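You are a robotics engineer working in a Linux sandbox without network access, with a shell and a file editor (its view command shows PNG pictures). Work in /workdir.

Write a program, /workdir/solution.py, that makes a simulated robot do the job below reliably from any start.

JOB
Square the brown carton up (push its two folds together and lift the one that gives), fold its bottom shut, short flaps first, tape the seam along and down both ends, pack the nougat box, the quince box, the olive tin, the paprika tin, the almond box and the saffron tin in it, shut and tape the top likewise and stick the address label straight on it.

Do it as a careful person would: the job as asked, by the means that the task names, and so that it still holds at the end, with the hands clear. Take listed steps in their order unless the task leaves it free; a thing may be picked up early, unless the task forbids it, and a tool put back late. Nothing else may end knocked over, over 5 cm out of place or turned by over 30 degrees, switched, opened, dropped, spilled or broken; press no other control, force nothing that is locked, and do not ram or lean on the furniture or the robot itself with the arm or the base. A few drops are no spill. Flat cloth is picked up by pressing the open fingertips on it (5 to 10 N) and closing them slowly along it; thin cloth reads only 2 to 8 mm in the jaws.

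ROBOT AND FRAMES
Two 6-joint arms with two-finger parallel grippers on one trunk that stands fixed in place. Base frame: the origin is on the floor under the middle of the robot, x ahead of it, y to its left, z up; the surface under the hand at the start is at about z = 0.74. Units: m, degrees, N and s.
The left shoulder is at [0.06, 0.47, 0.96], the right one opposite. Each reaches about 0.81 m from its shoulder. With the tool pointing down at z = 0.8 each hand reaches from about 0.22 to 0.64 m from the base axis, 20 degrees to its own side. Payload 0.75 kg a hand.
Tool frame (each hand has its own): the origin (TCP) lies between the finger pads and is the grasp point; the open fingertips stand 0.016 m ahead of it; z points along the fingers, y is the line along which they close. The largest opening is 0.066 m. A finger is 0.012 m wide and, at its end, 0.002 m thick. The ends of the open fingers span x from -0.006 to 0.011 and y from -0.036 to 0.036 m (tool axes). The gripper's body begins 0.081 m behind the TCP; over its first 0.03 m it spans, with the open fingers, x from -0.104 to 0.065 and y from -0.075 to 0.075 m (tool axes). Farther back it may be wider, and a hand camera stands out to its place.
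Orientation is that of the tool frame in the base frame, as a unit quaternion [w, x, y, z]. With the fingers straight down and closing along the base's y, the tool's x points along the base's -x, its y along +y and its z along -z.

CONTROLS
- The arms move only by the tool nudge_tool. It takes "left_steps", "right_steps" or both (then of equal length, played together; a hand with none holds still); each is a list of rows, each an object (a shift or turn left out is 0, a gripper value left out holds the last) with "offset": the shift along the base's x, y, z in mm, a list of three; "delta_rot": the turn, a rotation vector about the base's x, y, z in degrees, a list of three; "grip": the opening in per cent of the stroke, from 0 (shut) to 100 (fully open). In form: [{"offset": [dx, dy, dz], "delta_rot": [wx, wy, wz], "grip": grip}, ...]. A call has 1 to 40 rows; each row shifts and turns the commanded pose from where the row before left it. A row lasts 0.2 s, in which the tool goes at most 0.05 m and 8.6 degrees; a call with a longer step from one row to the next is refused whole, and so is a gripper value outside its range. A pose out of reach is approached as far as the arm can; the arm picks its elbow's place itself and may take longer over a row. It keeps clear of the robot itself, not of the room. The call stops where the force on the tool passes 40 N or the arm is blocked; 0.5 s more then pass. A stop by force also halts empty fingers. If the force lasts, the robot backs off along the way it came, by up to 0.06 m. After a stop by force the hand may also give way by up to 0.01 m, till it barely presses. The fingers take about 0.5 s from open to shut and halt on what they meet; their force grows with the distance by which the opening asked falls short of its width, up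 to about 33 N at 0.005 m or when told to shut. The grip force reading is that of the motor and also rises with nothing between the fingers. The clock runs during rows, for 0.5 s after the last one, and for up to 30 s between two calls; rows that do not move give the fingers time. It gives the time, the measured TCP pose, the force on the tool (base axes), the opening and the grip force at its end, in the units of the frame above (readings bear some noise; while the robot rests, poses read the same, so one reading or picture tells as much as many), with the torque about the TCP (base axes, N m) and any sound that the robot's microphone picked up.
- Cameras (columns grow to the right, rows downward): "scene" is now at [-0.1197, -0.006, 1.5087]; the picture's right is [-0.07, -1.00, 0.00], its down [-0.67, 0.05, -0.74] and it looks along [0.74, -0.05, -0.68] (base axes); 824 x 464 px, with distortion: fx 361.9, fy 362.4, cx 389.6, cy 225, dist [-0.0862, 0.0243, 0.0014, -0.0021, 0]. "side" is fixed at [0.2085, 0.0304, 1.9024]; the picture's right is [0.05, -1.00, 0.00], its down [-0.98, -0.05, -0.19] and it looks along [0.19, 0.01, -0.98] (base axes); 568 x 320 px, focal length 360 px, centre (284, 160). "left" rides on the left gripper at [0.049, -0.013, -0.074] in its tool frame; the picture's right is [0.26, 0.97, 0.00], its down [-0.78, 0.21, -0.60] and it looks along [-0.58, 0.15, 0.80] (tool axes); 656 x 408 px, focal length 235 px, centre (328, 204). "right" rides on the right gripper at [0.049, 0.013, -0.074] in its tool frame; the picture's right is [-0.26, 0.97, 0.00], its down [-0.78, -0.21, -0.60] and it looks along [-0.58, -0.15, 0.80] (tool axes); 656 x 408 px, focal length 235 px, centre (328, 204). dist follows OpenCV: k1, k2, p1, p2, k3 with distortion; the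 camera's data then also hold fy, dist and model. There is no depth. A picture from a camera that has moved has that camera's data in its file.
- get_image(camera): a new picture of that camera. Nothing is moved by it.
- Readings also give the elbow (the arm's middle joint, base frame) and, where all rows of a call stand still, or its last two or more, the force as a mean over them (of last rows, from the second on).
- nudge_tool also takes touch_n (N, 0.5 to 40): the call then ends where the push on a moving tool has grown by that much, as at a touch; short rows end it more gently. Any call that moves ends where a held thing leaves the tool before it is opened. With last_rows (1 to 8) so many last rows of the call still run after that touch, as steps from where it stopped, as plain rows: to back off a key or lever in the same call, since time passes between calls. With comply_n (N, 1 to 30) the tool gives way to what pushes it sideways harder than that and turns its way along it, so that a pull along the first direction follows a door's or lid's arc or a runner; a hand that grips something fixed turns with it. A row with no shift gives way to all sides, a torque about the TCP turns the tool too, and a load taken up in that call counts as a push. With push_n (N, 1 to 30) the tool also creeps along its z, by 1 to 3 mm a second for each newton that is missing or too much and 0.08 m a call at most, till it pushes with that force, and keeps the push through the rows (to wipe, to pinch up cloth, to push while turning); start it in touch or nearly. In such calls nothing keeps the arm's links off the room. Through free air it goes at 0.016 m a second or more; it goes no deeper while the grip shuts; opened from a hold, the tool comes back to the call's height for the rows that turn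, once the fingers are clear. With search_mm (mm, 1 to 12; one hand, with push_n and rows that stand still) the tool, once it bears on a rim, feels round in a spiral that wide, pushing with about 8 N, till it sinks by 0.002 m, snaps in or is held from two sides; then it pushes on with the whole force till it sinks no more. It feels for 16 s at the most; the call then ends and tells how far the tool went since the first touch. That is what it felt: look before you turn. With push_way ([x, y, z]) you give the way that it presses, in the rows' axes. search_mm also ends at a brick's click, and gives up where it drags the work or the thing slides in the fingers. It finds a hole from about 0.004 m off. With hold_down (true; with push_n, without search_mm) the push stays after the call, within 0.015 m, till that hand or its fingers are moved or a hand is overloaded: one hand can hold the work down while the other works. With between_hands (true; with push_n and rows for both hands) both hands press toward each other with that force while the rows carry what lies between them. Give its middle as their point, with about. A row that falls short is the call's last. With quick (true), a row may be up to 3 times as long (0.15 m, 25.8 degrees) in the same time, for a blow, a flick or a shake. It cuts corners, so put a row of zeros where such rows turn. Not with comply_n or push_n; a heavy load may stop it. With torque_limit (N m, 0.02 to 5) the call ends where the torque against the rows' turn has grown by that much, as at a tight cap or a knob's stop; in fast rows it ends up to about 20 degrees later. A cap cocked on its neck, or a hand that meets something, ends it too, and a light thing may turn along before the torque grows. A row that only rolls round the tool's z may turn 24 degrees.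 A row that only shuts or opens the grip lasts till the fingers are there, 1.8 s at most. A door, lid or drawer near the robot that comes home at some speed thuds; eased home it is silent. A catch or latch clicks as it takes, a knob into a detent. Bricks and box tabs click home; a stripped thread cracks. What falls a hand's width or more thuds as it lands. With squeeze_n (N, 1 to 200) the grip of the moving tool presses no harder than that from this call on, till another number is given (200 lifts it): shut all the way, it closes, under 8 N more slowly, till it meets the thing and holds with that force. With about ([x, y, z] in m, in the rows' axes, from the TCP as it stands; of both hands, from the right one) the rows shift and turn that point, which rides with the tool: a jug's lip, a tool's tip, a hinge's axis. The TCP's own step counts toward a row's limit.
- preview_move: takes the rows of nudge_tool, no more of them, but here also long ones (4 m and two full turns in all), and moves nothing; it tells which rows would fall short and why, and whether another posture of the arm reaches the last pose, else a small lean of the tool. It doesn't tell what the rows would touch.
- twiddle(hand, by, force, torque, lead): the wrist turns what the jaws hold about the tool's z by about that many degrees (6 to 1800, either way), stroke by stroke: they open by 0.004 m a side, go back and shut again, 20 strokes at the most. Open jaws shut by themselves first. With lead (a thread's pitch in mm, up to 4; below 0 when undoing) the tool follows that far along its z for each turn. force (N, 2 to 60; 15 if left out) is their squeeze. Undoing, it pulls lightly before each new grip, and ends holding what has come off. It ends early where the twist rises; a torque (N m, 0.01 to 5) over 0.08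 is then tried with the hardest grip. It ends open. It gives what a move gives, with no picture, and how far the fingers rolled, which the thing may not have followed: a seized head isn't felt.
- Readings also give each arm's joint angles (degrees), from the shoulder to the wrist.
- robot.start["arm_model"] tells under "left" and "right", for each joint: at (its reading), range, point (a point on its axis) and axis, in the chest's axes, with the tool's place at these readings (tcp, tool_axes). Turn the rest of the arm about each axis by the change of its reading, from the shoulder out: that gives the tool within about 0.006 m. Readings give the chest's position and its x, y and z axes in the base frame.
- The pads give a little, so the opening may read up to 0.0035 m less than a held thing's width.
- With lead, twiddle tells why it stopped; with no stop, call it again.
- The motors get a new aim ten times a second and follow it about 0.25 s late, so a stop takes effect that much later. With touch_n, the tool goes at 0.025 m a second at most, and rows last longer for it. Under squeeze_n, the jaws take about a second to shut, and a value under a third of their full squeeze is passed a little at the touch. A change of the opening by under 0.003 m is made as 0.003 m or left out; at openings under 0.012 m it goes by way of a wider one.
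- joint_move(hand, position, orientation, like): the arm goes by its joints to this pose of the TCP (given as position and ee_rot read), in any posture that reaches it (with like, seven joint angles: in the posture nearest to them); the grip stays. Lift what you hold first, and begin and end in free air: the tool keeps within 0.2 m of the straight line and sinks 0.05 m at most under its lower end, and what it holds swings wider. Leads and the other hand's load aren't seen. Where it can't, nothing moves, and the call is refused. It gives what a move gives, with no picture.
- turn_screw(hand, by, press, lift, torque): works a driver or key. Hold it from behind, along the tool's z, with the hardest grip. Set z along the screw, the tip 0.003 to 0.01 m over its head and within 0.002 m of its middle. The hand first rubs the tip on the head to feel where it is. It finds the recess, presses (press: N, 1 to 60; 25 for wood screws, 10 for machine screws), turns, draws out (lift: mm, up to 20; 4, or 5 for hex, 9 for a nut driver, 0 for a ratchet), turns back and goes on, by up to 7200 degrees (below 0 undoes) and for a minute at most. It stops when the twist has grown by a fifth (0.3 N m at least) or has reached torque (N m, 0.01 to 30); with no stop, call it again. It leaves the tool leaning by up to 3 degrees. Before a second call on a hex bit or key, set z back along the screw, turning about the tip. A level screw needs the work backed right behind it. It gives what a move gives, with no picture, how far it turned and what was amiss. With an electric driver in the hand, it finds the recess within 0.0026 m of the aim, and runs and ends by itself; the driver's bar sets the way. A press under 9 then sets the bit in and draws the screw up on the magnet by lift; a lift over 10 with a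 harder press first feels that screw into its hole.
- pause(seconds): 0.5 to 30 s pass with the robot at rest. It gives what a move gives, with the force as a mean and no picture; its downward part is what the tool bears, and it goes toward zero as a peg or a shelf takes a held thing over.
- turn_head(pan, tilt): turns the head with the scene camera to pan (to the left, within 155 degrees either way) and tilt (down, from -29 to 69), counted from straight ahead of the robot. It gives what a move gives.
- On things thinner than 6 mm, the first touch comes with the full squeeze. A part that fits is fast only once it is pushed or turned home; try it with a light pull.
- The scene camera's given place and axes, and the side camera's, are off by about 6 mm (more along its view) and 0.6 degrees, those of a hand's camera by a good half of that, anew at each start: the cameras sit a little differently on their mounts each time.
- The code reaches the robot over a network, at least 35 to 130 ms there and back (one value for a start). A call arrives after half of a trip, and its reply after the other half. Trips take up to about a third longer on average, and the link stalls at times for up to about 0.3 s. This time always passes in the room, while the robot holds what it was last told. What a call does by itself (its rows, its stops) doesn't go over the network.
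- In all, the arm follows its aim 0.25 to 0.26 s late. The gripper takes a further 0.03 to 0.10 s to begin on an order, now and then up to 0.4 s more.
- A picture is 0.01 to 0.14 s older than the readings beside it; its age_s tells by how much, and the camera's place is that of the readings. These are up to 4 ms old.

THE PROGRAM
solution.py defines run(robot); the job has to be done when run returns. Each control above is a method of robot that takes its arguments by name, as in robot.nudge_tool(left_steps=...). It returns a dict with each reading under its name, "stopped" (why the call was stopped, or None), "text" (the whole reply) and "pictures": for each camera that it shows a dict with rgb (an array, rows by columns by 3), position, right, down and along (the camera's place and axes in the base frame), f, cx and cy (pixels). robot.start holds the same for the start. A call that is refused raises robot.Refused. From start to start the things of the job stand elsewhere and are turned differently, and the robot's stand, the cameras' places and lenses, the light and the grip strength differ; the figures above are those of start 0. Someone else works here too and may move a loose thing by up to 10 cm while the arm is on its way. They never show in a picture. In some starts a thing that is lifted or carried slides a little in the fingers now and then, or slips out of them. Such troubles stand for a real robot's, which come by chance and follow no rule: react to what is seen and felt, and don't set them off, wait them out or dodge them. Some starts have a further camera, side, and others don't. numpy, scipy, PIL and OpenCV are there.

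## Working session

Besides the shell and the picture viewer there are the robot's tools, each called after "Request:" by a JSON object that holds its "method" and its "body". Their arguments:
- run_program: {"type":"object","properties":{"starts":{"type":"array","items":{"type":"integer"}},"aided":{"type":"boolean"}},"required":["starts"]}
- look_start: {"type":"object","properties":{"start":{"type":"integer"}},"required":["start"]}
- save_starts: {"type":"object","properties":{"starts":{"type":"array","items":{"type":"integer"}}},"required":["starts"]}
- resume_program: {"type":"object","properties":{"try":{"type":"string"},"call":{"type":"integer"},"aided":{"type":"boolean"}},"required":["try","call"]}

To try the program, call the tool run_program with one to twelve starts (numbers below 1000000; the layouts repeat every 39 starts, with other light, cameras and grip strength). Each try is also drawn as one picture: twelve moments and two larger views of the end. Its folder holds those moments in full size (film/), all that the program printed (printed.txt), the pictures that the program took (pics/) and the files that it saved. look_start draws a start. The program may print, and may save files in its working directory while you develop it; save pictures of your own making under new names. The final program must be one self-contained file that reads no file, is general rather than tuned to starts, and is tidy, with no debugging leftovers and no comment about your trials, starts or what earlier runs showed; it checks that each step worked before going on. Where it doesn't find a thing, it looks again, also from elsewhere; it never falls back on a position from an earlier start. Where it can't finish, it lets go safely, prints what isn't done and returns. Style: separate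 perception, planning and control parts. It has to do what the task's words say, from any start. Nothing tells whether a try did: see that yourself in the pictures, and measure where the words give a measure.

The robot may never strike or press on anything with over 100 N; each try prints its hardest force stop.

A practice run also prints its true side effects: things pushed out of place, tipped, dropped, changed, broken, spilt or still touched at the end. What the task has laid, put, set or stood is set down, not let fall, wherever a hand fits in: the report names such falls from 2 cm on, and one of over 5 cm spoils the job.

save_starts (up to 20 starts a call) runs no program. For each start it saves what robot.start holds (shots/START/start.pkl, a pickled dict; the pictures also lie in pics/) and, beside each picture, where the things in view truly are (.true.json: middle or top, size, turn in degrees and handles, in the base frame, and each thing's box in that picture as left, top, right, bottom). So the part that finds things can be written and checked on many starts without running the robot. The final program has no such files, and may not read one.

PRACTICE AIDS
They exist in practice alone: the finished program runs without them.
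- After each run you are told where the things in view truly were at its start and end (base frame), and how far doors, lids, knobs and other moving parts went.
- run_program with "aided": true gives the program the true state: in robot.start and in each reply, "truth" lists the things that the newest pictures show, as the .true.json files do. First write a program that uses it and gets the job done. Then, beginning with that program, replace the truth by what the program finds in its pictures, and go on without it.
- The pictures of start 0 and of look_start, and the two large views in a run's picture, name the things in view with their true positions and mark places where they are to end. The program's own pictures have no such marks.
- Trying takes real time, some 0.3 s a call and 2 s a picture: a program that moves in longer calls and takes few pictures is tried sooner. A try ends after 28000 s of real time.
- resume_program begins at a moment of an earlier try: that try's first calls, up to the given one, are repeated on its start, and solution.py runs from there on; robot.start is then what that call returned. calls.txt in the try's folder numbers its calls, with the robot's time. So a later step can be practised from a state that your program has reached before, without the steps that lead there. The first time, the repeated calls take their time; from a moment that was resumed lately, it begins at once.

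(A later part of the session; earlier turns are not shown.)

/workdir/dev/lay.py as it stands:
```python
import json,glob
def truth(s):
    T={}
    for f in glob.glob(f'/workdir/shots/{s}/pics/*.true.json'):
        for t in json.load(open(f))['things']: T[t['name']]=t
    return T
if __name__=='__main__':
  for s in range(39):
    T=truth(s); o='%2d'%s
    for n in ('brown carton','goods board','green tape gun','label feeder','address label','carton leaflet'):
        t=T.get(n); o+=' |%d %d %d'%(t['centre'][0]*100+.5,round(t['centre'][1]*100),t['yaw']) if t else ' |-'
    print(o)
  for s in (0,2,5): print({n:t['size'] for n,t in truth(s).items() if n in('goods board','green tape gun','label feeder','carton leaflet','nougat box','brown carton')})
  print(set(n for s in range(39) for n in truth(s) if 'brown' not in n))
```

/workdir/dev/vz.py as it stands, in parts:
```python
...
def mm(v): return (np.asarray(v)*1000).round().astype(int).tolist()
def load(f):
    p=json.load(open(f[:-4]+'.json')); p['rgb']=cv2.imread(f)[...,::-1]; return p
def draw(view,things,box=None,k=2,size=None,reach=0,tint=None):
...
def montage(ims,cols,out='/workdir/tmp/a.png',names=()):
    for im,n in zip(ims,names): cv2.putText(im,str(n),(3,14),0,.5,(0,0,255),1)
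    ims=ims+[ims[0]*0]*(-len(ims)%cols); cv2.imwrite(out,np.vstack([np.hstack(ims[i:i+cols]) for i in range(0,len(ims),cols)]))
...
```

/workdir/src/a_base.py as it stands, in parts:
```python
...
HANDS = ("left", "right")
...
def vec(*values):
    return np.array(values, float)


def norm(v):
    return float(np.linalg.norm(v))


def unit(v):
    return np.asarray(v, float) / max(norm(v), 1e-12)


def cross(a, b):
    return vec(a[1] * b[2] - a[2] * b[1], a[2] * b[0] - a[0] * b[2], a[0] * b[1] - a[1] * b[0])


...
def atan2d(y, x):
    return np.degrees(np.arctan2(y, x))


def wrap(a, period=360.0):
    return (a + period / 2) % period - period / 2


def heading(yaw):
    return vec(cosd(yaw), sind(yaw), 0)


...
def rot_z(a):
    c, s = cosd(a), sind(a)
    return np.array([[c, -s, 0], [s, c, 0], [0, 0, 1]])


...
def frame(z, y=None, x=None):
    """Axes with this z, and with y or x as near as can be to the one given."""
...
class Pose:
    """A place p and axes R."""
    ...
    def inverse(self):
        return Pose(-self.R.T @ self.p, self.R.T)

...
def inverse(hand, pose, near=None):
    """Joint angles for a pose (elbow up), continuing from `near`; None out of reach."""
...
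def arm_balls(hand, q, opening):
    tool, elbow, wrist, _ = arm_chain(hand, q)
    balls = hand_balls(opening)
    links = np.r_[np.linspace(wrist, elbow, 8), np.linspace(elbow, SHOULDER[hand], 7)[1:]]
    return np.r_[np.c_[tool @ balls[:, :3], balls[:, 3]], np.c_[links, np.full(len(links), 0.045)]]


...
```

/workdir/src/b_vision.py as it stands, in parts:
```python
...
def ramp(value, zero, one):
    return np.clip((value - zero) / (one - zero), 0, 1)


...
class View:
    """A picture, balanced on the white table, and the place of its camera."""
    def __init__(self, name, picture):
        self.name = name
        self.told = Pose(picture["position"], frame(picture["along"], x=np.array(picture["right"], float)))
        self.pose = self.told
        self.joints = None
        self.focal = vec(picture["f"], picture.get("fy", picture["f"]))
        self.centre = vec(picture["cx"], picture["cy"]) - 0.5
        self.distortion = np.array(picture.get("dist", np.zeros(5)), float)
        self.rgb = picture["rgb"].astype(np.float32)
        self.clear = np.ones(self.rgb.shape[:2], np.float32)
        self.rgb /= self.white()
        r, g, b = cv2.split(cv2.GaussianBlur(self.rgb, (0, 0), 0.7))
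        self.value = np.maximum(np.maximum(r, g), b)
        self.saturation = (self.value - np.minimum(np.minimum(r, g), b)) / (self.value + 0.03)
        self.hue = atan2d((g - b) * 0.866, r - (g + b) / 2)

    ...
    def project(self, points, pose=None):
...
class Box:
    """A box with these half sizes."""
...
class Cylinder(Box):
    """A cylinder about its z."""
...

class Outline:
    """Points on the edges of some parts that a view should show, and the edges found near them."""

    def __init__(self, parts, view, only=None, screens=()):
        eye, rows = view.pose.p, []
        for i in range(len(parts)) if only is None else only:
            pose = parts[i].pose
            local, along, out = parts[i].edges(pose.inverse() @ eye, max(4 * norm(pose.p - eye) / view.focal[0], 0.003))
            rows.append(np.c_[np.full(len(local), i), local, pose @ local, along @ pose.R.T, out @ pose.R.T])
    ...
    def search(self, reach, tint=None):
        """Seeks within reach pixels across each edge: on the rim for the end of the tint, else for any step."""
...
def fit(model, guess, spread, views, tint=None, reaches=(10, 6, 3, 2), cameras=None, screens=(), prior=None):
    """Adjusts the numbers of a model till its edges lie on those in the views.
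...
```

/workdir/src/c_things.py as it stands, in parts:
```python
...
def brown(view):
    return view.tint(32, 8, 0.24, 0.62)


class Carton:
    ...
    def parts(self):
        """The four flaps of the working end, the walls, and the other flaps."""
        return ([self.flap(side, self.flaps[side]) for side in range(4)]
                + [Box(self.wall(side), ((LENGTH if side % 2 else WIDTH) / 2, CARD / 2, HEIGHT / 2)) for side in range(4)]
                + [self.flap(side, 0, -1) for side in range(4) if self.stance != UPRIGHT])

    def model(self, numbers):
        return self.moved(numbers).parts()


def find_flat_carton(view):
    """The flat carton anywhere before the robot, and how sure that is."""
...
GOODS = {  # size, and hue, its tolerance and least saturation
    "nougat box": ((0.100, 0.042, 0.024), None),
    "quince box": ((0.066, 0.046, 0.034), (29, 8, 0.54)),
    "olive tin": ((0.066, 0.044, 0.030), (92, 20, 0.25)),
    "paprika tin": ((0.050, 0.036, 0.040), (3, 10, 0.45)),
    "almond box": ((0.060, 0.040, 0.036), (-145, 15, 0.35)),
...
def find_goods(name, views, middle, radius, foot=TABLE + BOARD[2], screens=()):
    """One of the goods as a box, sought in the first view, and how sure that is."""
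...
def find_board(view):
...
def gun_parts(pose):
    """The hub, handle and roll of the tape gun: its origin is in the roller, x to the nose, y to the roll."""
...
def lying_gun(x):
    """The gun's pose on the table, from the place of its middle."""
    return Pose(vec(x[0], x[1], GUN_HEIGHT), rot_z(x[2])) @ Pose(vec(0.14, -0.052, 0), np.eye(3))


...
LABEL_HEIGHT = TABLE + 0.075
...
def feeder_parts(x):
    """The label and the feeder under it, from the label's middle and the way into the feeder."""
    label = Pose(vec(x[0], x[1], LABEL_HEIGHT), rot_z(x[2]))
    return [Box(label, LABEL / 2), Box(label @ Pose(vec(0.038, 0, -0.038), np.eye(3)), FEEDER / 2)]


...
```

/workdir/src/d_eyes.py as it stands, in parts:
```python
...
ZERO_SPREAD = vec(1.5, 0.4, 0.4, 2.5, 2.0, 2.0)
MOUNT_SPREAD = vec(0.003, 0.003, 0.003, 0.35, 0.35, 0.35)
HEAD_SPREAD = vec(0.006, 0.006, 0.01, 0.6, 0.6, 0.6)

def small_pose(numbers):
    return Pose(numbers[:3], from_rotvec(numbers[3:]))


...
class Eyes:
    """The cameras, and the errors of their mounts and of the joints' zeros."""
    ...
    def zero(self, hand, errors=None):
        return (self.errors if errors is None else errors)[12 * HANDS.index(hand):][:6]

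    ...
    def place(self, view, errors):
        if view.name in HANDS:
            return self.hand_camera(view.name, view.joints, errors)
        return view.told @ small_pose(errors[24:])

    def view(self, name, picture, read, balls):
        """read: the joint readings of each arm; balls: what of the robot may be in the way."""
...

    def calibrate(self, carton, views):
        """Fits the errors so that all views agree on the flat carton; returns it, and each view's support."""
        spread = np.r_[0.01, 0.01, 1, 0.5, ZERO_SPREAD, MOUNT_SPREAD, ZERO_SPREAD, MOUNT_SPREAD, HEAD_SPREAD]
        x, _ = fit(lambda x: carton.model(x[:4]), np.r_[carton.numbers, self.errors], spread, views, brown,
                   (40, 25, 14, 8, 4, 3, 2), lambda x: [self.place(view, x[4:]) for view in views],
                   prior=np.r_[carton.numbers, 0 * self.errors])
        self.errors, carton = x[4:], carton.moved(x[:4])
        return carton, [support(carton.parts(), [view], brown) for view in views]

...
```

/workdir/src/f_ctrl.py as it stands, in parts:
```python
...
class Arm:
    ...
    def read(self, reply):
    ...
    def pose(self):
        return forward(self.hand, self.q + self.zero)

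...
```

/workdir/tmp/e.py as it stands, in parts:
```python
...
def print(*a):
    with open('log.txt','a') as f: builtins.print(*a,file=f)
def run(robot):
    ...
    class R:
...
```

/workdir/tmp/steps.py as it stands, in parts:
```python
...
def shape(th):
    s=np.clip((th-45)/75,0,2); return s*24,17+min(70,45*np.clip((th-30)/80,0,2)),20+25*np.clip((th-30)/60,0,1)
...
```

```bash
cd /workdir && export PYTHONPATH=dev:$PYTHONPATH && cat >> dev/vz.py <<'E'
def survey(run):
    V,T,ml,mr=pickle.load(open(f'/workdir/runs/{run}/views.pkl','rb')); s=int(run.split('start')[1])
    E=Eyes(pickle.load(open(f'/workdir/shots/{s%39}/start.pkl','rb'))); E.mounts={'left':Pose(**ml),'right':Pose(**mr)}
    for v in V: v['pic']['rgb']=cv2.imdecode(v['pic']['rgb'],1)
    def mk(i): v=V[i]; return E.view(v['name'],v['pic'],v['q'],np.concatenate([arm_balls(h,v['q'][h]+E.zero(h),.066) for h in HANDS]))
    return E,V,T,mk
RUNS=['071_start%d'%s for s in (17,3,35,2,14)]
E
sed -i 's/\[a-e\]\*/[a-g]*/' dev/vz.py; cat > tmp/t.py <<'E'
from vz import *
ims=[]
for r in RUNS[:4]:
    E,V,T,mk=survey(r); print([ (round(V[i]['pic']['f'],1),mm(E.mounts[V[i]['name']].p)) for i in (2,10)])
    for a in (2,10):
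        im=np.median([v['pic']['rgb'] for v in V[a:a+8]],axis=0).astype(np.uint8) if 0 else np.max([v['pic']['rgb'] for v in V[a:a+8]],axis=0)
        ims.append(cv2.resize(im[90:408,60:600,::-1].copy(),(405,238)))
montage(ims,4)
E,V,T,mk=survey(RUNS[0]); v=mk(2); im=draw(v,[],box=(130,90,530,330),k=3)
cam=E.mounts['left']
for p in [(x,y,.016) for x in(-.006,.006,.011) for y in (-.036,-.033,.033,.036)]:
    u=(v.project(vec(*p),cam)-(130,90))*3; cv2.circle(im,tuple(u.round().astype(int).tolist()),2,(0,0,255),-1)
a=cv2.imread('/workdir/tmp/a.png'); b=np.zeros((720,a.shape[1],3),np.uint8); b[:,:1200]=np.uint8(255*(im/255.)**.6); cv2.imwrite('/workdir/tmp/a.png',np.vstack([a,b[:520]]))
E
python3 tmp/t.py
```

```text
[(235.1, [48, -13, -74]), (235.1, [49, 14, -74])]
[(235.1, [49, -14, -74]), (235.1, [48, 12, -74])]
[(235.1, [49, -13, -74]), (235.1, [49, 12, -74])]
[(235.1, [49, -13, -73]), (235.1, [49, 12, -74])]
```

View /workdir/tmp/a.png

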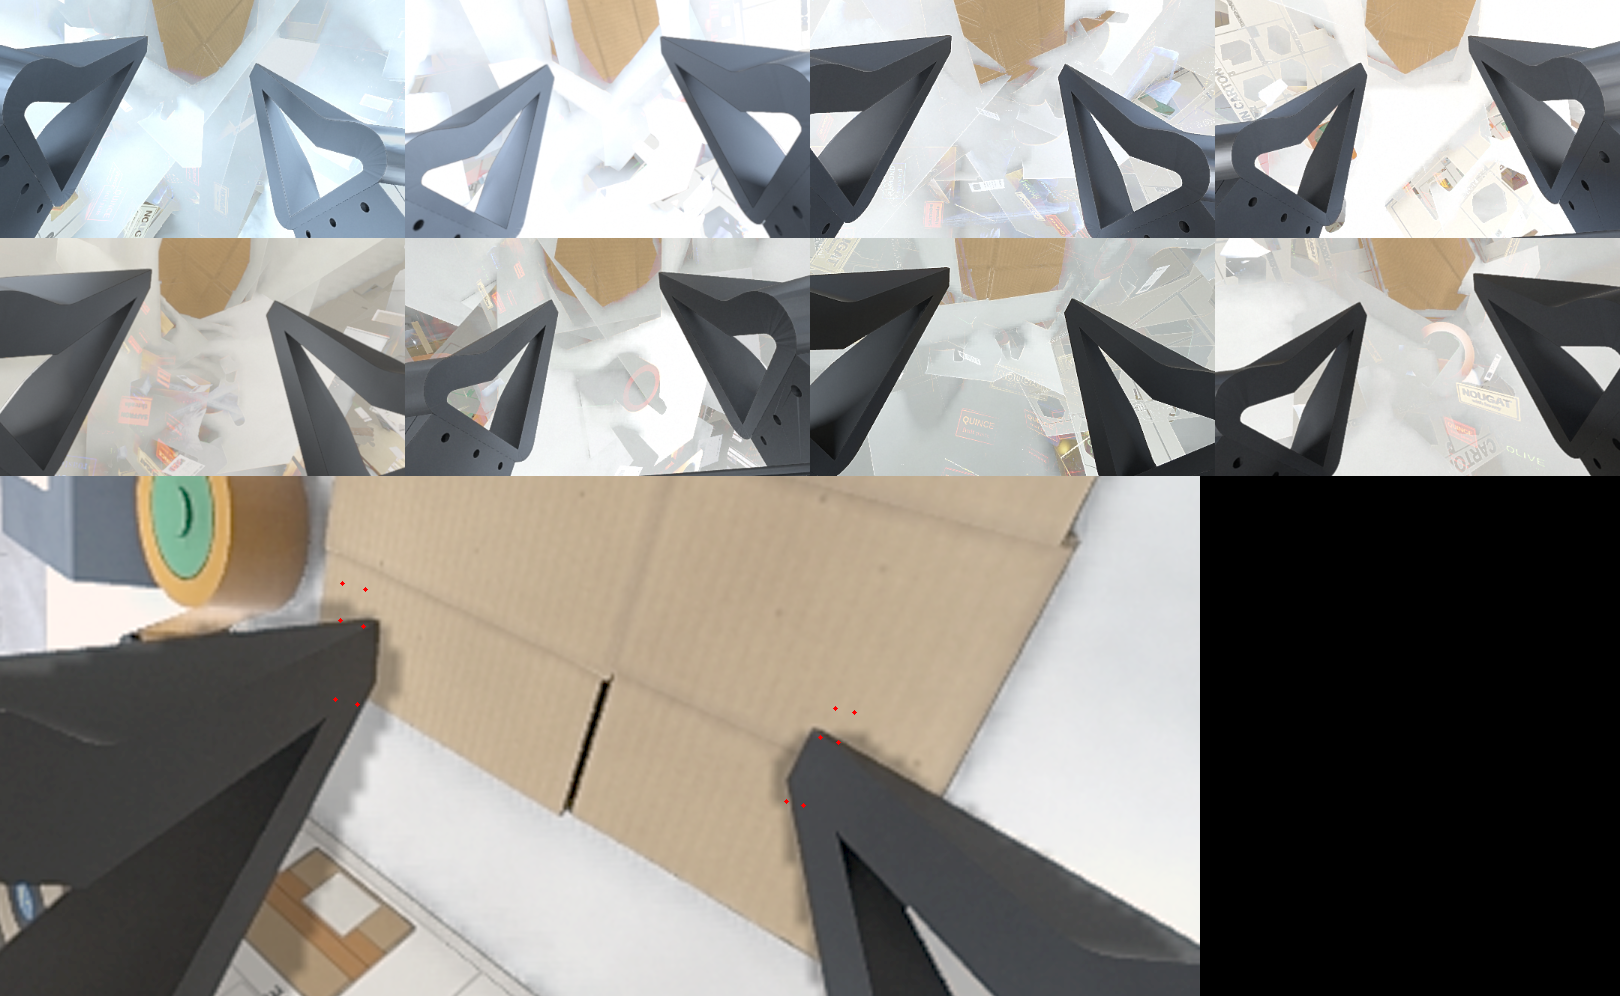

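```bash
cd /workdir && export PYTHONPATH=dev:$PYTHONPATH && python3 - <<'E'
s=open('/workdir/src/b_vision.py').read()
s=s.replace('''class Outline:''','''class Edge:
    """A straight piece of an outline, with the way out of the thing."""

    def __init__(self, start, end, out):
        self.pose, self.length = Pose(start, frame(end - start, x=out)), norm(end - start)

    def edges(self, eye, step):
        out = unit(cross(Z, eye))
        along = np.linspace(0.1, 0.9, 12)[:, None] * Z * self.length
        return along, 0 * along + Z, 0 * along + out * np.sign(out[0])

    def blocks(self, eye, points, beyond=False):
        return np.zeros(len(points), bool)


class Outline:''')
open('/workdir/src/b_vision.py','w').write(s)
E
cat > tmp/t.py <<'E'
from vz import *
views=[];M=[]
for r in RUNS:
    E,V,T,mk=survey(r)
    for a in (2,10):
        h=V[a]['name']; v=View(h,dict(V[a]['pic'],rgb=np.median([v['pic']['rgb'] for v in V[a:a+8]],axis=0))); views.append(v); M.append(E.mounts[h])
def fingers(p):
    o=[]
    for s in (1,-1):
        A,B=vec(.006,s*.033,.016),vec(-.006,s*.033,.016)
        o+=[Edge(vec(p[3],s*p[4],.016),vec(p[0],s*p[1],-.02),X),Edge(A,B,Z),Edge(B,vec(p[2],s*.033,-.03),-X-s*Y)]
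    return o
dk=lambda v: np.float32(ramp(v.value,.62,.4))
P0=vec(.015,.05,-.018,.006,.033)
x,q=fit(lambda x:fingers(x[:5]),np.r_[P0,np.zeros(60)],np.r_[.01,.01,.01,.001,.001,np.tile([.003,.003,.005,.35,.35,.35],10)],views,dk,(40,30,20,12,8,4,3,2),lambda x:[m@small_pose(x[5+6*i:][:6]) for i,m in enumerate(M)])
print(x[:5]*1000,q); print(x[5:].reshape(-1,6)*np.r_[[1000]*3,[1]*3])
montage([draw(v,[fingers(x[:5])],box=(60,90,600,408),size=(540,318)) for v in views[:6]],3)
E
python3 tmp/t.py
```

```text
[ 12.1  49.1 -14.    4.9  32.9] 0.8472222222222222
[[-0.8  3.3 -4.2 -0.  -0.1 -0.2]
 [ 1.   2.5  0.7 -0.   0.1  0. ]
 [ 1.9  2.8  0.7 -0.1 -0.  -0.2]
 [ 1.3  4.2 -5.5 -0.1  0.1  0.1]
 [-6.7  2.8  9.6 -0.  -0.2 -0.2]
 [ 0.9  4.7 -4.7 -0.   0.1  0.3]
 [-0.5  4.2  7.2 -0.1 -0.1 -0. ]
 [ 0.4  3.2  0.2 -0.   0.   0.3]
 [ 0.   3.   0.5  0.  -0.  -0.3]
 [ 0.5  2.9  0.6 -0.   0.   0.2]]
```

```bash
cd /workdir && export PYTHONPATH=dev:$PYTHONPATH && python3 - <<'E'
s=open('/workdir/src/d_eyes.py').read()
s=s.replace('''MOUNT_SPREAD = vec(0.003, 0.003, 0.003, 0.35, 0.35, 0.35)
''','''MOUNT_SPREAD = vec(0.003, 0.003, 0.005, 0.35, 0.35, 0.35)
FINGER_EDGES = [Edge(vec(*start) * (1, side, 1), vec(*end) * (1, side, 1), vec(*out) * (1, side, 1))
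                for side in (1, -1) for start, end, out in (
                    ((0.0087, 0.033, 0.016), (0.0159, 0.0491, -0.02), X),
                    ((0.0098, 0.033, 0.016), (-0.0022, 0.033, 0.016), Z),
                    ((-0.0022, 0.033, 0.016), (-0.0102, 0.033, -0.03), -X - Y))]
''')
s=s.replace('''        spread = np.r_[0.01, 0.01, 1, 0.5, ZERO_SPREAD, MOUNT_SPREAD, ZERO_SPREAD, MOUNT_SPREAD, HEAD_SPREAD]
''','''        for i, hand in enumerate(HANDS):
            self.errors[12 * i + 6:][:6] = self.mount_error(hand, [view for view in views if view.name == hand])
        known = MOUNT_SPREAD * (0.2, 0.2, 0.12, 1, 1, 1)
        spread = np.r_[0.01, 0.01, 1, 0.5, ZERO_SPREAD, known, ZERO_SPREAD, known, HEAD_SPREAD]
''').replace('''lambda x: [self.place(view, x[4:]) for view in views],
                   prior=np.r_[carton.numbers, 0 * self.errors])''','''lambda x: [self.place(view, x[4:]) for view in views])''')
s=s.replace('''    def calibrate(self''','''    def mount_error(self, hand, views):
        """How the camera sits, from where its pictures show the open fingers."""
        view = View(hand, dict(views[0].picture, rgb=np.median([view.picture["rgb"] for view in views], axis=0)))
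        error, backing = fit(lambda x: FINGER_EDGES, np.zeros(6), MOUNT_SPREAD, [view],
                             lambda view: np.float32(ramp(view.value, 0.62, 0.4)), (40, 30, 20, 12, 8, 4, 3, 2),
                             lambda x: [self.mounts[hand] @ small_pose(x)])
        return error * (backing > 0.4)

    def calibrate(self''')
open('/workdir/src/d_eyes.py','w').write(s)
s=open('/workdir/src/b_vision.py').read()
s=s.replace("        self.name = name\n","        self.name, self.picture = name, picture\n")
open('/workdir/src/b_vision.py','w').write(s)
E
cat > tmp/t.py <<'E'
from vz import *
np.set_printoptions(precision=2)
k=np.r_[[1000]*3,[1]*3]; ims=[]; OUT={}
for r in RUNS:
    E,V,T,mk=survey(r); views=[mk(i) for i in range(1,19)]; c,_=find_flat_carton(views[0]); c0=c
    print(r,*[E.mount_error(h,[v for v in views if v.name==h])*k for h in HANDS])
    c,sup=E.calibrate(c,views); e=E.errors; t=T['brown carton']; m=np.array(t['centre'])+.07*heading(t['yaw']); OUT[r]=e
    print('  ',mm((c0.middle-m)[:2]),mm((c.middle-m)[:2]),round(c.yaw-t['yaw'],2),round(c.corner,2),e[:6],e[6:12]*k); print('  ',e[12:18],e[18:24]*k,e[24:]*k)
    res=[]
    for v in views:
        o=Outline(c.parts(),v).search(3,brown(v)); g=o.rim&(o.strength>.3); res.append((np.median(o.offset[g]),np.median(np.abs(o.offset[g]))*1.48))
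    print('  ',np.array(res).T.round(1).tolist())
    if r==RUNS[1]: ims=[draw(v,[c.parts()],size=(800,440)) for v in (views[0],views[4],views[10],views[14])]
pickle.dump(OUT,open('tmp/errs.pkl','wb')); montage(ims,2)
E
python3 tmp/t.py
```

```text
071_start17 [ 0.14  0.5  -6.51  0.02 -0.05 -0.17] [ 0.03 -0.3  -1.51  0.01  0.06  0.03]
   [-11, 2] [1, -2] -0.72 1.86 [ 0.57  0.02 -0.05 -0.73 -1.03  0.87] [-0.06  0.96 -7.09  0.18 -0.15 -0.2 ]
   [-1.66 -0.64  0.52  2.89  0.72 -0.24] [ 0.34 -0.28 -2.31  0.17 -0.07 -0.19] [ 0.63 -0.5  -5.91  0.63  0.18 -0.24]
   [[-0.1, 0.2, 0.1, -0.1, -0.2, -0.2, -0.1, -0.2, 0.1, -0.1, 0.1, -0.0, -0.2, -0.2, -0.1, -0.1, 0.0, -0.1], [0.4, 0.5, 0.4, 0.5, 0.4, 0.6, 0.5, 0.3, 0.4, 0.5, 0.5, 0.5, 0.4, 0.4, 0.4, 0.3, 0.4, 0.4]]
071_start3 [ 2.85 -0.   -1.58 -0.05  0.01 -0.2 ] [ 0.36  1.4  -7.82 -0.02  0.07  0.06]
   [-7, 5] [9, 0] -0.52 1.94 [-1.08 -0.16 -0.19  2.24 -1.51 -2.35] [ 2.5  -0.48 -1.93 -0.22 -0.09 -0.04]
   [ 0.18 -0.08 -0.2  -0.45 -2.27  1.86] [ 0.74  1.37 -7.91  0.24  0.04 -0.04] [-0.37 -3.64 -5.82  0.52  0.1  -0.51]
   [[-0.1, -0.1, 0.0, -0.3, -0.1, 0.2, 0.1, 0.2, -0.0, 0.1, -0.0, 0.1, -0.1, -0.2, 0.0, 0.2, -0.0, -0.1], [0.3, 0.6, 0.3, 0.5, 0.4, 0.6, 0.6, 0.5, 0.3, 0.4, 0.4, 0.4, 0.4, 0.4, 0.2, 0.5, 0.3, 0.3]]
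071_start35 [-5.74 -0.02  7.38  0.04 -0.18 -0.23] [ 0.11  2.   -7.29  0.01  0.03  0.28]
   [-8, -8] [-1, 3] 0.47 2.28 [ 0.51 -0.09 -0.14 -2.3   1.13 -1.78] [-6.04 -0.13  6.55  0.31  0.08  0.11]
   [-1.14 -0.52 -0.21  4.09  0.98 -1.27] [ 0.27  2.53 -7.69  0.18 -0.08  0.09] [-2.88  3.36 -2.28  0.53 -0.42  0.49]
   [[-0.0, -0.2, -0.1, 0.1, 0.1, -0.1, -0.3, -0.1, -0.1, 0.1, 0.2, 0.1, -0.1, 0.0, 0.0, -0.2, -0.0, -0.0], [0.5, 0.4, 0.2, 0.3, 0.5, 0.5, 0.6, 0.3, 0.2, 0.4, 0.5, 0.3, 0.5, 0.3, 0.2, 0.3, 0.3, 0.5]]
071_start2 [ 0.45  1.32  4.98 -0.06 -0.09  0.  ] [-0.45  0.31 -2.09  0.04  0.02  0.34]
   [0, -8] [-8, 1] 0.44 1.64 [-0.81  0.17 -0.09  1.53  3.46 -2.32] [ 0.75  1.05  5.47  0.03 -0.06  0.01]
   [ 0.63 -0.33  0.66 -1.31  0.89 -1.01] [-0.86  0.2  -2.73  0.2  -0.02  0.42] [-1.19  4.82 -0.63 -0.12 -0.44  0.03]
   [[-0.1, 0.4, 0.1, 0.1, -0.2, 0.3, -0.2, -0.0, 0.1, 0.1, 0.0, 0.1, -0.0, 0.0, 0.1, -0.4, -0.2, -0.1], [0.4, 0.7, 0.4, 0.4, 0.4, 0.5, 0.6, 0.4, 0.5, 0.5, 0.4, 0.3, 0.2, 0.5, 0.3, 0.7, 0.3, 0.4]]
071_start14 [ 0.88  0.17 -1.8   0.05  0.03 -0.33] [-0.4   0.1  -1.6   0.    0.    0.16]
   [-11, 3] [1, -2] 0.24 2.04 [-1.06 -0.26 -0.23  3.4   0.33 -0.84] [ 0.95  0.13 -2.1   0.27 -0.05 -0.38]
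   [-1.84 -0.46  0.19  3.6   1.39 -3.1 ] [-0.62  0.18 -1.32  0.21  0.05  0.16] [ 2.33  1.39  3.96  0.67  0.15 -0.06]
   [[-0.1, 0.2, -0.1, 0.2, 0.2, -0.1, 0.0, 0.1, -0.0, -0.0, -0.0, 0.0, 0.2, -0.1, 0.1, -0.4, 0.1, -0.1], [0.4, 0.5, 0.7, 0.5, 0.5, 0.4, 0.5, 0.6, 0.5, 0.3, 0.5, 0.7, 0.4, 0.3, 0.4, 0.6, 0.8, 0.4]]
```

```bash
cd /workdir && export PYTHONPATH=dev:$PYTHONPATH && cat > tmp/t.py <<'E'
from vz import *
ER=pickle.load(open('tmp/errs.pkl','rb')); ims=[]
for r in RUNS:
    E,V,T,mk=survey(r); E.errors=ER[r]; sc=mk(18); A,B=mk(19),mk(20); bd,q=find_board(sc); o=r[4:]+' B%.2f %s'%(q,mm((bd.pose.p-T['goods board']['centre'])[:2])); G=[]
    for n in GOODS:
        g0,q0=find_goods(n,[sc],bd.pose.p,.17); v=min((A,B),key=lambda v:norm(v.project(g0.pose.p)-(328,100))); g,q=find_goods(n,[v],g0.pose.p,.05); G.append([g]); t=T[n]
        o+=' |%s %.1f %s %.1f %s %d'%(n[:3],q0,mm((g0.pose.p-t['centre'])[:2]),q,mm((g.pose.p-t['centre'])[:2]),wrap(atan2d(*g.pose.R[1::-1,0])-t['yaw'],180))
    print(o)
    if r in RUNS[:2]:
        t=T['green tape gun']; g=lying_gun([*t['centre'][:2],t['yaw']]); t=T['address label']; l=feeder_parts([*t['centre'][:2],t['yaw']+90])
        ims+=[draw(A,G,box=(0,0,656,300),size=(540,247))]+[draw(mk(i),[gun_parts(g)] if i<23 else [l],size=(540,247)) for i in (21,22,23,24)]+[draw(mk(25),[l,gun_parts(g)],size=(540,247))]
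montage(ims,3)
E
python3 tmp/t.py
```

```text
start17 B0.25 [13, 3] |nou 0.5 [10, 1] 1.0 [4, -1] 0 |qui 0.4 [7, -3] 0.0 [-31, -73] 59 |oli 1.0 [12, -2] 0.4 [7, -3] 0 |pap 0.6 [9, -1] 0.5 [6, -4] 0 |alm 0.6 [14, 0] 0.3 [6, -2] -1 |saf 0.4 [4, -4] 0.5 [4, -3] -4
start3 B0.58 [11, 0] |nou 0.7 [12, 1] 0.9 [8, 1] 0 |qui 1.0 [11, 1] 0.1 [9, 12] 89 |oli 0.5 [16, 2] 0.0 [-52, -34] -2 |pap 0.9 [11, 1] 1.0 [8, 1] 0 |alm 0.6 [13, -1] 0.0 [79, -37] 16 |saf 0.7 [10, 0] 0.4 [2, -1] -84
start35 B0.65 [-1, 3] |nou 0.5 [-2, 22] 0.6 [-3, 3] 0 |qui 1.0 [-2, 4] 0.5 [-8, 3] 0 |oli 0.2 [0, 7] 0.6 [3, 3] 1 |pap 0.9 [-2, 3] 0.8 [-5, 2] 3 |alm 0.3 [3, 7] 0.4 [-2, 6] 4 |saf 0.7 [-3, 4] 0.0 [-69, -44] -76
start2 B0.61 [-8, 2] |nou 0.6 [-9, 1] 0.7 [-10, 1] 0 |qui 1.0 [-9, 1] 0.0 [5, 71] 74 |oli 1.0 [-8, 2] 0.4 [-12, 1] 0 |pap 0.9 [-8, 3] -0.1 [-17, 4] 62 |alm 1.0 [-8, 2] 0.4 [-12, -1] 1 |saf 0.5 [-7, 0] 0.8 [-11, 0] -1
start14 B0.60 [1, -1] |nou 0.5 [2, -2] 0.8 [2, -2] 0 |qui 1.0 [2, -1] 0.5 [-2, 0] 0 |oli 0.2 [5, 1] 0.3 [5, -2] 1 |pap 0.7 [1, -1] 0.7 [1, -3] 0 |alm 0.3 [10, 3] 0.3 [2, -4] 0 |saf 0.5 [1, -2] 0.0 [-51, 34] -44
```

View /workdir/tmp/a.png

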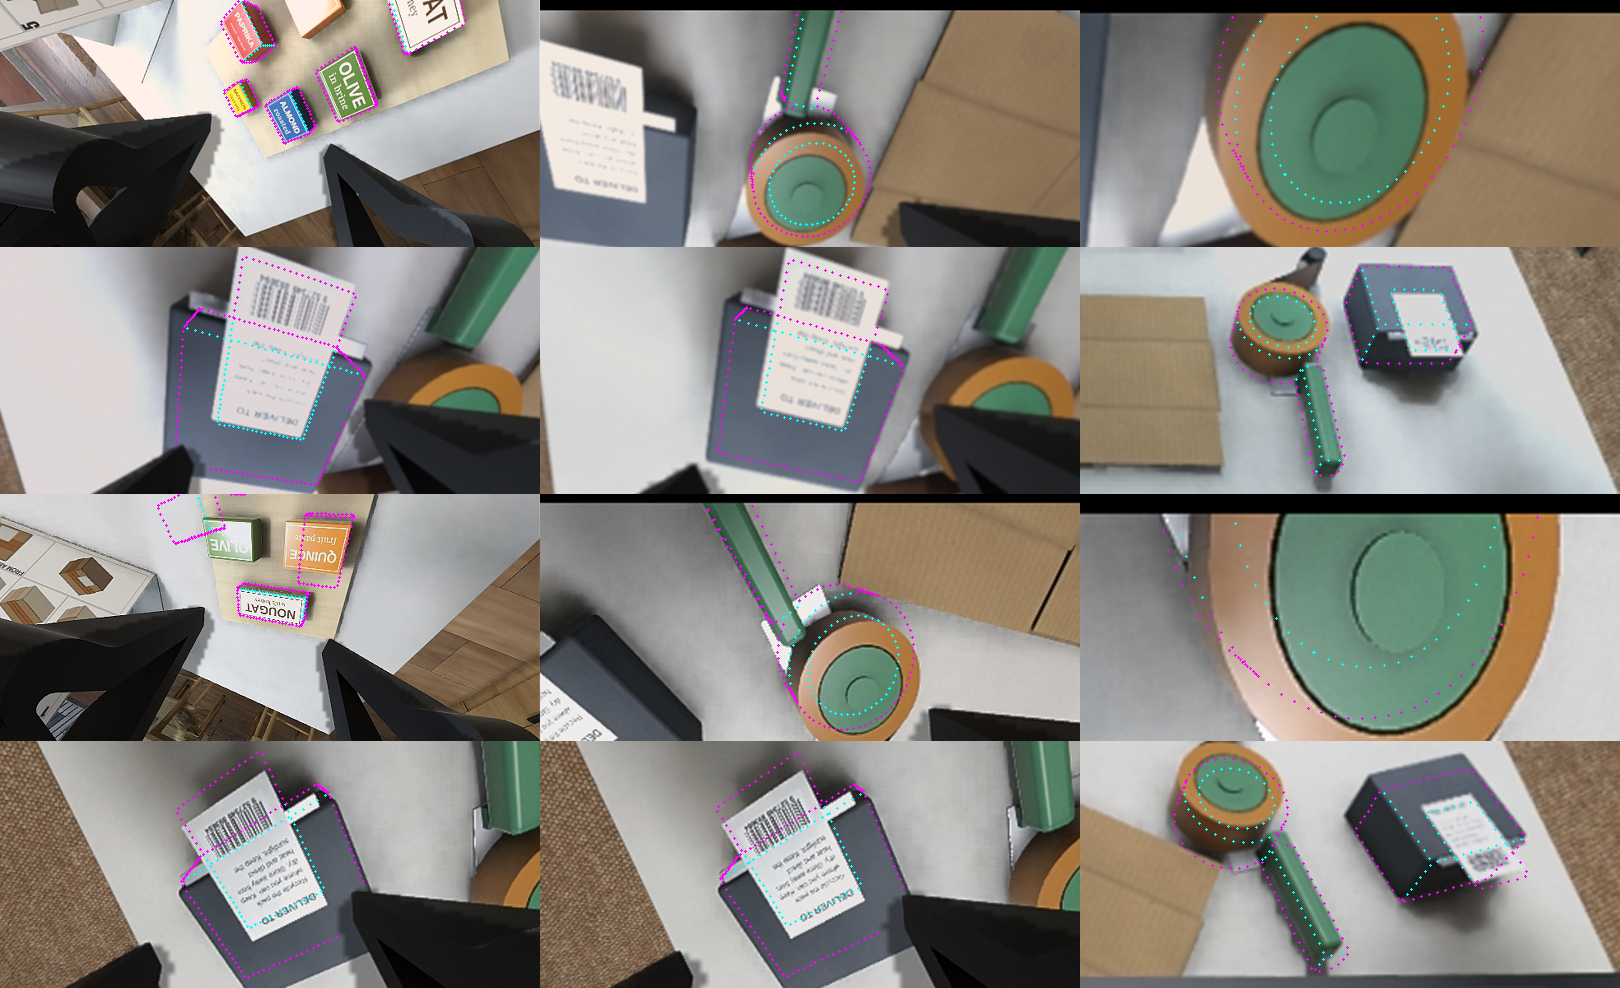

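```bash
cd /workdir && export PYTHONPATH=dev:$PYTHONPATH && cat > tmp/t.py <<'E'
from vz import *
np.set_printoptions(precision=1)
ER=pickle.load(open('tmp/errs.pkl','rb')); ims=[]; OFF=dict(zip(RUNS,np.array([(1,-2),(9,0),(-1,3),(-8,1),(1,-2)])/1000))
def gp(pose,d):
    at=lambda *p,a=0: pose@Pose(vec(*p),rot_z(a))
    return [Cylinder(at(d[0],d[1],0),d[2],d[3]),Box(at(d[6],d[7],0,a=d[11]*1000),d[8:11]),Cylinder(at(d[0],d[1],0),d[4],d[5])]
def fp(x,d):
    l=Pose(vec(x[0],x[1],LABEL_HEIGHT),rot_z(x[2])); return [Box(l@Pose(vec(d[0],0,d[7]),np.eye(3)),(d[1],d[2],0)),Box(l@Pose(vec(d[3],0,-.075+d[6]),np.eye(3)),d[4:7])]
for r in RUNS:
    E,V,T,mk=survey(r); E.errors=ER[r]; t=T['green tape gun']; g=lying_gun([*(t['centre'][:2]+OFF[r]),t['yaw']]); t=T['address label']; l=[*(t['centre'][:2]+OFF[r]),t['yaw']+90]
    vs=[mk(i) for i in (21,22,23,24,25,18)]+[mk(i) for i in range(10,18)]
    d,q=fit(lambda d:gp(g,d),[-.113,.062,.038,.026,.0525,.024,-.233,.0355,.06,.01,.016,0],[.004]*12,vs,gun_colours,(10,6,4,3,2)); print(r,'G',d*1000,round(q,2))
    e,q=fit(lambda d:fp(l,d),[0,.045,.03,.043,.055,.059,.036,0],[.004]*8,vs,None,(8,6,4,3,2)); print('        F',e*1000,round(q,2))
    if r in (RUNS[0],RUNS[2]): ims+=[draw(vs[i],[gp(g,d)],size=(540,270)) for i in (0,4)]+[draw(vs[i],[fp(l,e)],size=(540,270)) for i in (2,4,6,7)]
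montage(ims,3)
E
python3 tmp/t.py
```

```text
071_start17 G [-106.1   61.    38.    26.    52.5   24.  -230.8   36.5   60.    10.    16.    -0.3] 0.47
        F [-4.7 45.  30.  37.5 55.  59.  36.7  2. ] 0.62
071_start3 G [-103.1   61.3   38.    26.    52.5   24.  -228.7   35.    60.    10.    16.    -0.4] 0.36
        F [ 0.5 45.  30.  42.2 55.  59.  37.5  1.6] 0.77
071_start35 G [-103.5   61.5   38.    26.    52.5   24.  -231.1   35.5   60.    10.    16.     0.2] 0.38
        F [-0.8 45.  30.  41.8 55.  59.  38.8  4.7] 0.71
071_start2 G [-103.5   61.3   38.    26.    52.5   24.  -223.8   32.3   60.    10.    16.     1.3] 0.44
        F [ 1.9 45.  30.  42.3 55.  59.  37.4  0.7] 0.7
071_start14 G [-104.8   60.6   38.    26.    52.5   24.  -234.1   32.5   60.    10.    16.     0.2] 0.44
        F [-3.7 45.  30.  35.5 55.  59.  41.5  2.3] 0.4
```

```bash
cd /workdir && export PYTHONPATH=dev:$PYTHONPATH && cat >> dev/vz.py <<'E'
def free_sizes():
    i0=Outline.__init__
    def init(s,parts,*a,**k): i0(s,parts,*a,**k); s.h0=np.array([p.half for p in parts])+1e-9
    def misses(s,parts,pose=None):
        A,P,H=[np.array(x) for x in zip(*[(p.pose.R,p.pose.p,p.half+1e-9) for p in parts])]
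        return ((s.view.project(P[s.index]+np.einsum("nij,nj->ni",A[s.index],s.local*(H/s.h0)[s.index]),pose)-s.uv)*s.normal).sum(1)-s.offset
    Outline.__init__,Outline.misses=init,misses
E
sed -i 's/^np.set_printoptions(precision=1)/free_sizes()/; s/\[-.113,.062,.038,.026,.0525,.024,-.233,.0355,.06,.01,.016,0\]/[-.104,.061,.038,.026,.0525,.024,-.231,.0355,.06,.009,.016,0]/' tmp/t.py; python3 tmp/t.py
```

```text
071_start17 G [-105.5   61.2   38.    25.3   53.9   24.6 -229.7   36.    64.7    8.5   15.5   -0.2] 0.65
        F [-4.4 45.9 30.9 37.2 54.4 59.  36.9  0.6] 0.67
071_start3 G [-102.8   61.2   37.5   26.1   53.7   25.7 -227.3   34.5   64.4    9.2   15.8   -0. ] 0.51
        F [ 0.5 45.1 30.4 42.5 54.4 58.7 37.2  1.4] 0.8
071_start35 G [-103.7   61.9   38.6   26.4   54.    26.8 -227.6   35.9   65.1    8.9   16.3    1.3] 0.51
        F [-0.3 45.6 30.3 42.3 54.  59.6 37.9  3.2] 0.86
071_start2 G [-102.9   61.1   37.7   24.5   53.9   23.8 -226.9   31.6   64.3    8.9   13.9    0.2] 0.56
        F [ 2.  44.6 30.1 43.1 54.3 58.1 36.8  1. ] 0.77
071_start14 G [-107.    60.1   37.8   25.3   53.9   24.9 -230.5   32.    64.5    9.    14.7   -0. ] 0.54
        F [-3.9 45.1 25.8 40.  53.3 55.7 36.2  1.8] 0.57
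```

View /workdir/tmp/a.png

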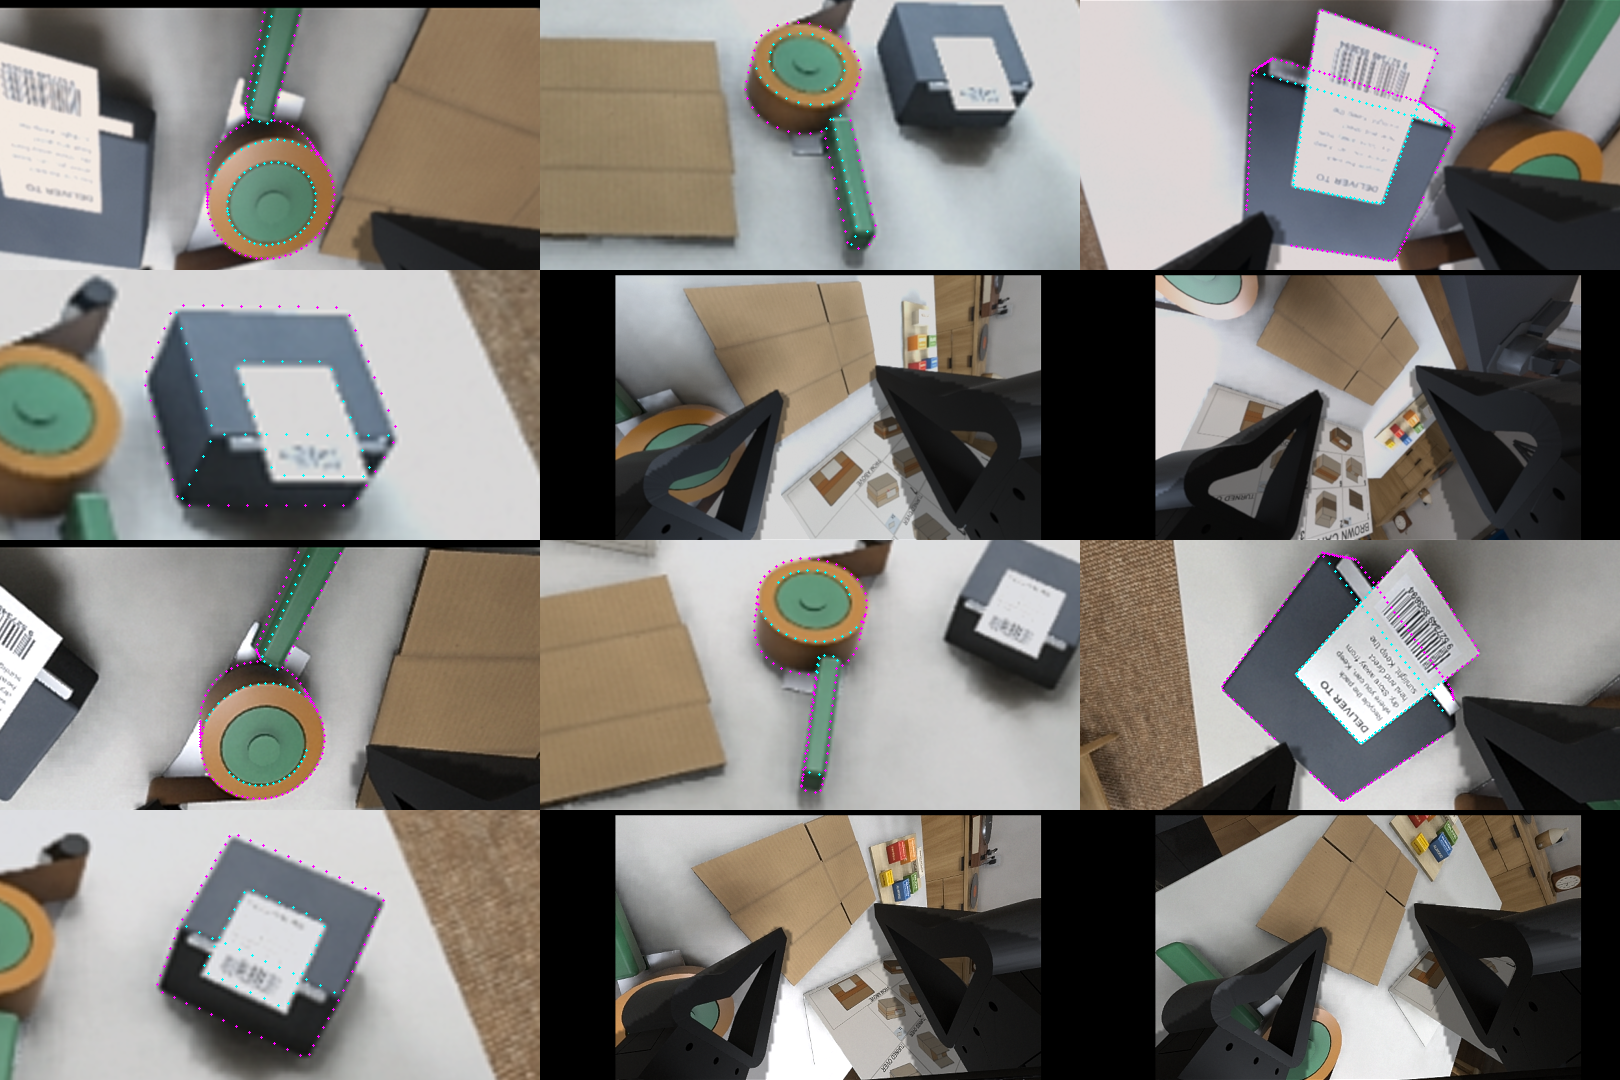

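```bash
cd /workdir && export PYTHONPATH=dev:$PYTHONPATH && cat > tmp/t.py <<'E'
from vz import *
np.set_printoptions(precision=2)
ER=pickle.load(open('tmp/errs.pkl','rb')); k=np.r_[[1000]*3,[1]*3]
for r in RUNS:
    E,V,T,mk=survey(r); E.errors=ER[r]; views=[mk(i) for i in range(1,19)]; c,_=find_flat_carton(views[0]); t=T['brown carton']; m=np.array(t['centre'])+.07*heading(t['yaw'])
    known=MOUNT_SPREAD*(.2,.2,.12,1,1,1); pr=np.zeros(30); pr[6:12]=ER[r][6:12]; pr[18:24]=ER[r][18:24]
    for name,sp in (('none',[1e-7]*3+[1e-5]*3+[1e-7]),('tilt',[1e-7,1e-7,.005,.7,.7,1e-5,1e-7]),('tilt+sep',[1e-7,1e-7,.005,.7,.7,1e-5,.005])):
        def cams(x):
            W=Pose(vec(0,0,.96),np.eye(3)); D=W@small_pose(x[34:40])@W.inverse()
            return [D@(E.place(v,x[4:34])+Y*x[40]*{'left':1,'right':-1,'scene':0}[v.name]) for v in views]
        x,q=fit(lambda x:c.model(x[:4]),np.r_[c.numbers,ER[r],np.zeros(7)],np.r_[.01,.01,1,.5,ZERO_SPREAD,known,ZERO_SPREAD,known,HEAD_SPREAD,sp],views,brown,(4,3,2,2),cams,prior=np.r_[c.numbers,pr,np.zeros(7)])
        res=np.concatenate([o.offset[o.rim&(o.strength>.3)] for o in [Outline(c.model(x[:4]),v).search(3,brown(v)) for v in views]])
        print(r[4:],name,'%.3f'%(np.mean(np.minimum(res**2,1))**.5),mm(x[:2]-m[:2]),round(x[2]-t['yaw'],1),x[4:10],x[16:22],(x[34:40]*k)[2:5],round(x[40]*1000,1))
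E
python3 tmp/t.py; python3 - <<'E'
import pickle
for s in (17,3,35,2,14):
    st=pickle.load(open(f'/workdir/shots/{s}/start.pkl','rb')); print(st['chest position'],st['chest axes'][0],st['arm_model']['left']['joints'][0] if 'joints' in st['arm_model']['left'] else str(st['arm_model']['left'])[:200])
E
```

```text
start17 none 0.475 [1, -2] -0.7 [ 0.61  0.06 -0.09 -0.73 -0.99  0.92] [-1.63 -0.61  0.51  2.89  0.74 -0.15] [ 0. -0. -0.] 0.0
start17 tilt 0.480 [1, -2] -0.7 [ 0.66  0.22 -0.14 -0.72 -0.99  1.  ] [-1.58 -0.47  0.47  2.9   0.73 -0.07] [ 0.2  -0.1  -0.15] 0.0
start17 tilt+sep 0.474 [-1, -2] -0.7 [ 0.96  0.3  -0.19 -0.7  -1.01  1.27] [-1.27 -0.38  0.43  2.93  0.7   0.22] [ 0.21 -0.11 -0.26] 2.2
start3 none 0.490 [9, 0] -0.5 [-1.09 -0.17 -0.18  2.23 -1.52 -2.19] [ 0.17 -0.09 -0.2  -0.45 -2.26  1.86] [-0. -0.  0.] 0.0
start3 tilt 0.483 [9, 0] -0.5 [-1.1  -0.2  -0.17  2.22 -1.52 -2.29] [ 0.14 -0.15 -0.19 -0.45 -2.26  1.8 ] [ 0.49 -0.04  0.12] 0.0
start3 tilt+sep 0.485 [8, 0] -0.5 [-1.05 -0.19 -0.17  2.22 -1.52 -2.22] [ 0.23 -0.13 -0.2  -0.45 -2.26  1.87] [ 0.43 -0.05  0.09] 0.4
start35 none 0.447 [-2, 3] 0.5 [ 0.55 -0.05 -0.15 -2.3   1.14 -1.63] [-1.12 -0.52 -0.19  4.09  0.98 -1.15] [ 0. -0.  0.] 0.0
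start35 tilt 0.437 [-2, 3] 0.5 [ 0.45 -0.11 -0.14 -2.32  1.13 -1.75] [-1.15 -0.54 -0.23  4.07  0.96 -1.29] [ 1.68 -0.1   0.24] 0.0
start35 tilt+sep 0.439 [-3, 2] 0.4 [ 0.78 -0.04 -0.17 -2.3   1.12 -1.52] [-0.98 -0.5  -0.24  4.09  0.93 -1.04] [ 1.59 -0.13  0.13] 1.6
start2 none 0.491 [-8, 0] 0.4 [-0.81  0.15 -0.09  1.52  3.45 -2.32] [ 0.59 -0.31  0.66 -1.31  0.9  -1.09] [ 0.  0. -0.] -0.0
start2 tilt 0.475 [-7, 1] 0.5 [-0.75  0.35 -0.05  1.59  3.41 -2.02] [ 0.74  0.06  0.52 -1.31  0.91 -0.88] [-0.42 -0.06 -0.41] -0.0
start2 tilt+sep 0.474 [-7, 1] 0.5 [-0.81  0.34 -0.05  1.58  3.41 -2.1 ] [ 0.66  0.04  0.53 -1.31  0.91 -0.94] [-0.38 -0.06 -0.39] -0.4
start14 none 0.525 [1, -2] 0.3 [-1.07 -0.24 -0.24  3.4   0.34 -0.83] [-1.83 -0.48  0.19  3.6   1.38 -3.07] [ 0. -0. -0.] 0.0
start14 tilt 0.520 [1, -3] 0.1 [-1.03 -0.09 -0.28  3.39  0.33 -0.88] [-1.79 -0.35  0.17  3.61  1.35 -2.88] [ 0.85 -0.23 -0.09] 0.0
start14 tilt+sep 0.514 [-3, -3] 0.2 [-0.49  0.03 -0.28  3.43  0.28 -0.37] [-1.23 -0.2   0.14  3.66  1.3  -2.45] [ 0.62 -0.24 -0.27] 3.8
[0.0, 0.0001, 0.96] [1.0, -0.0004, 0.0] {'at': [17.61, -2.79, 0.0, 103.13, 0.03, 80.93, 17.42], 'range': [[-175.0, 175.0], [-104.0, 70.0], [0.0, 0.0], [2.0, 178.0], [-175.0, 175.0], [-105.0, 126.0], [-175.0, 175.0]], 'point': [[0.06, 0.47, 
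[0.0, -0.0, 0.9599] [1.0, 0.0, 0.0] {'at': [20.4, 1.77, 0.0, 102.71, 0.05, 76.74, 20.34], 'range': [[-175.0, 175.0], [-104.0, 70.0], [0.0, 0.0], [2.0, 178.0], [-175.0, 175.0], [-105.0, 126.0], [-175.0, 175.0]], 'point': [[0.06, 0.47, -0
[-0.0001, -0.0, 0.9601] [1.0, -0.0004, 0.0] {'at': [3.42, -3.86, 0.0, 96.94, -0.06, 88.1, 3.3], 'range': [[-175.0, 175.0], [-104.0, 70.0], [0.0, 0.0], [2.0, 178.0], [-175.0, 175.0], [-105.0, 126.0], [-175.0, 175.0]], 'point': [[0.06, 0.47, -0.0
[0.0001, -0.0001, 0.9599] [1.0, 0.0, 0.0] {'at': [32.43, 3.68, 0.0, 84.86, 0.06, 92.77, 32.29], 'range': [[-175.0, 175.0], [-104.0, 70.0], [0.0, 0.0], [2.0, 178.0], [-175.0, 175.0], [-105.0, 126.0], [-175.0, 175.0]], 'point': [[0.06, 0.47, -0
[-0.0, 0.0, 0.9599] [1.0, 0.0, 0.0] {'at': [20.76, 3.37, 0.0, 101.07, 0.02, 76.74, 20.62], 'range': [[-175.0, 175.0], [-104.0, 70.0], [0.0, 0.0], [2.0, 178.0], [-175.0, 175.0], [-105.0, 126.0], [-175.0, 175.0]], 'point': [[0.06, 0.47, -
```

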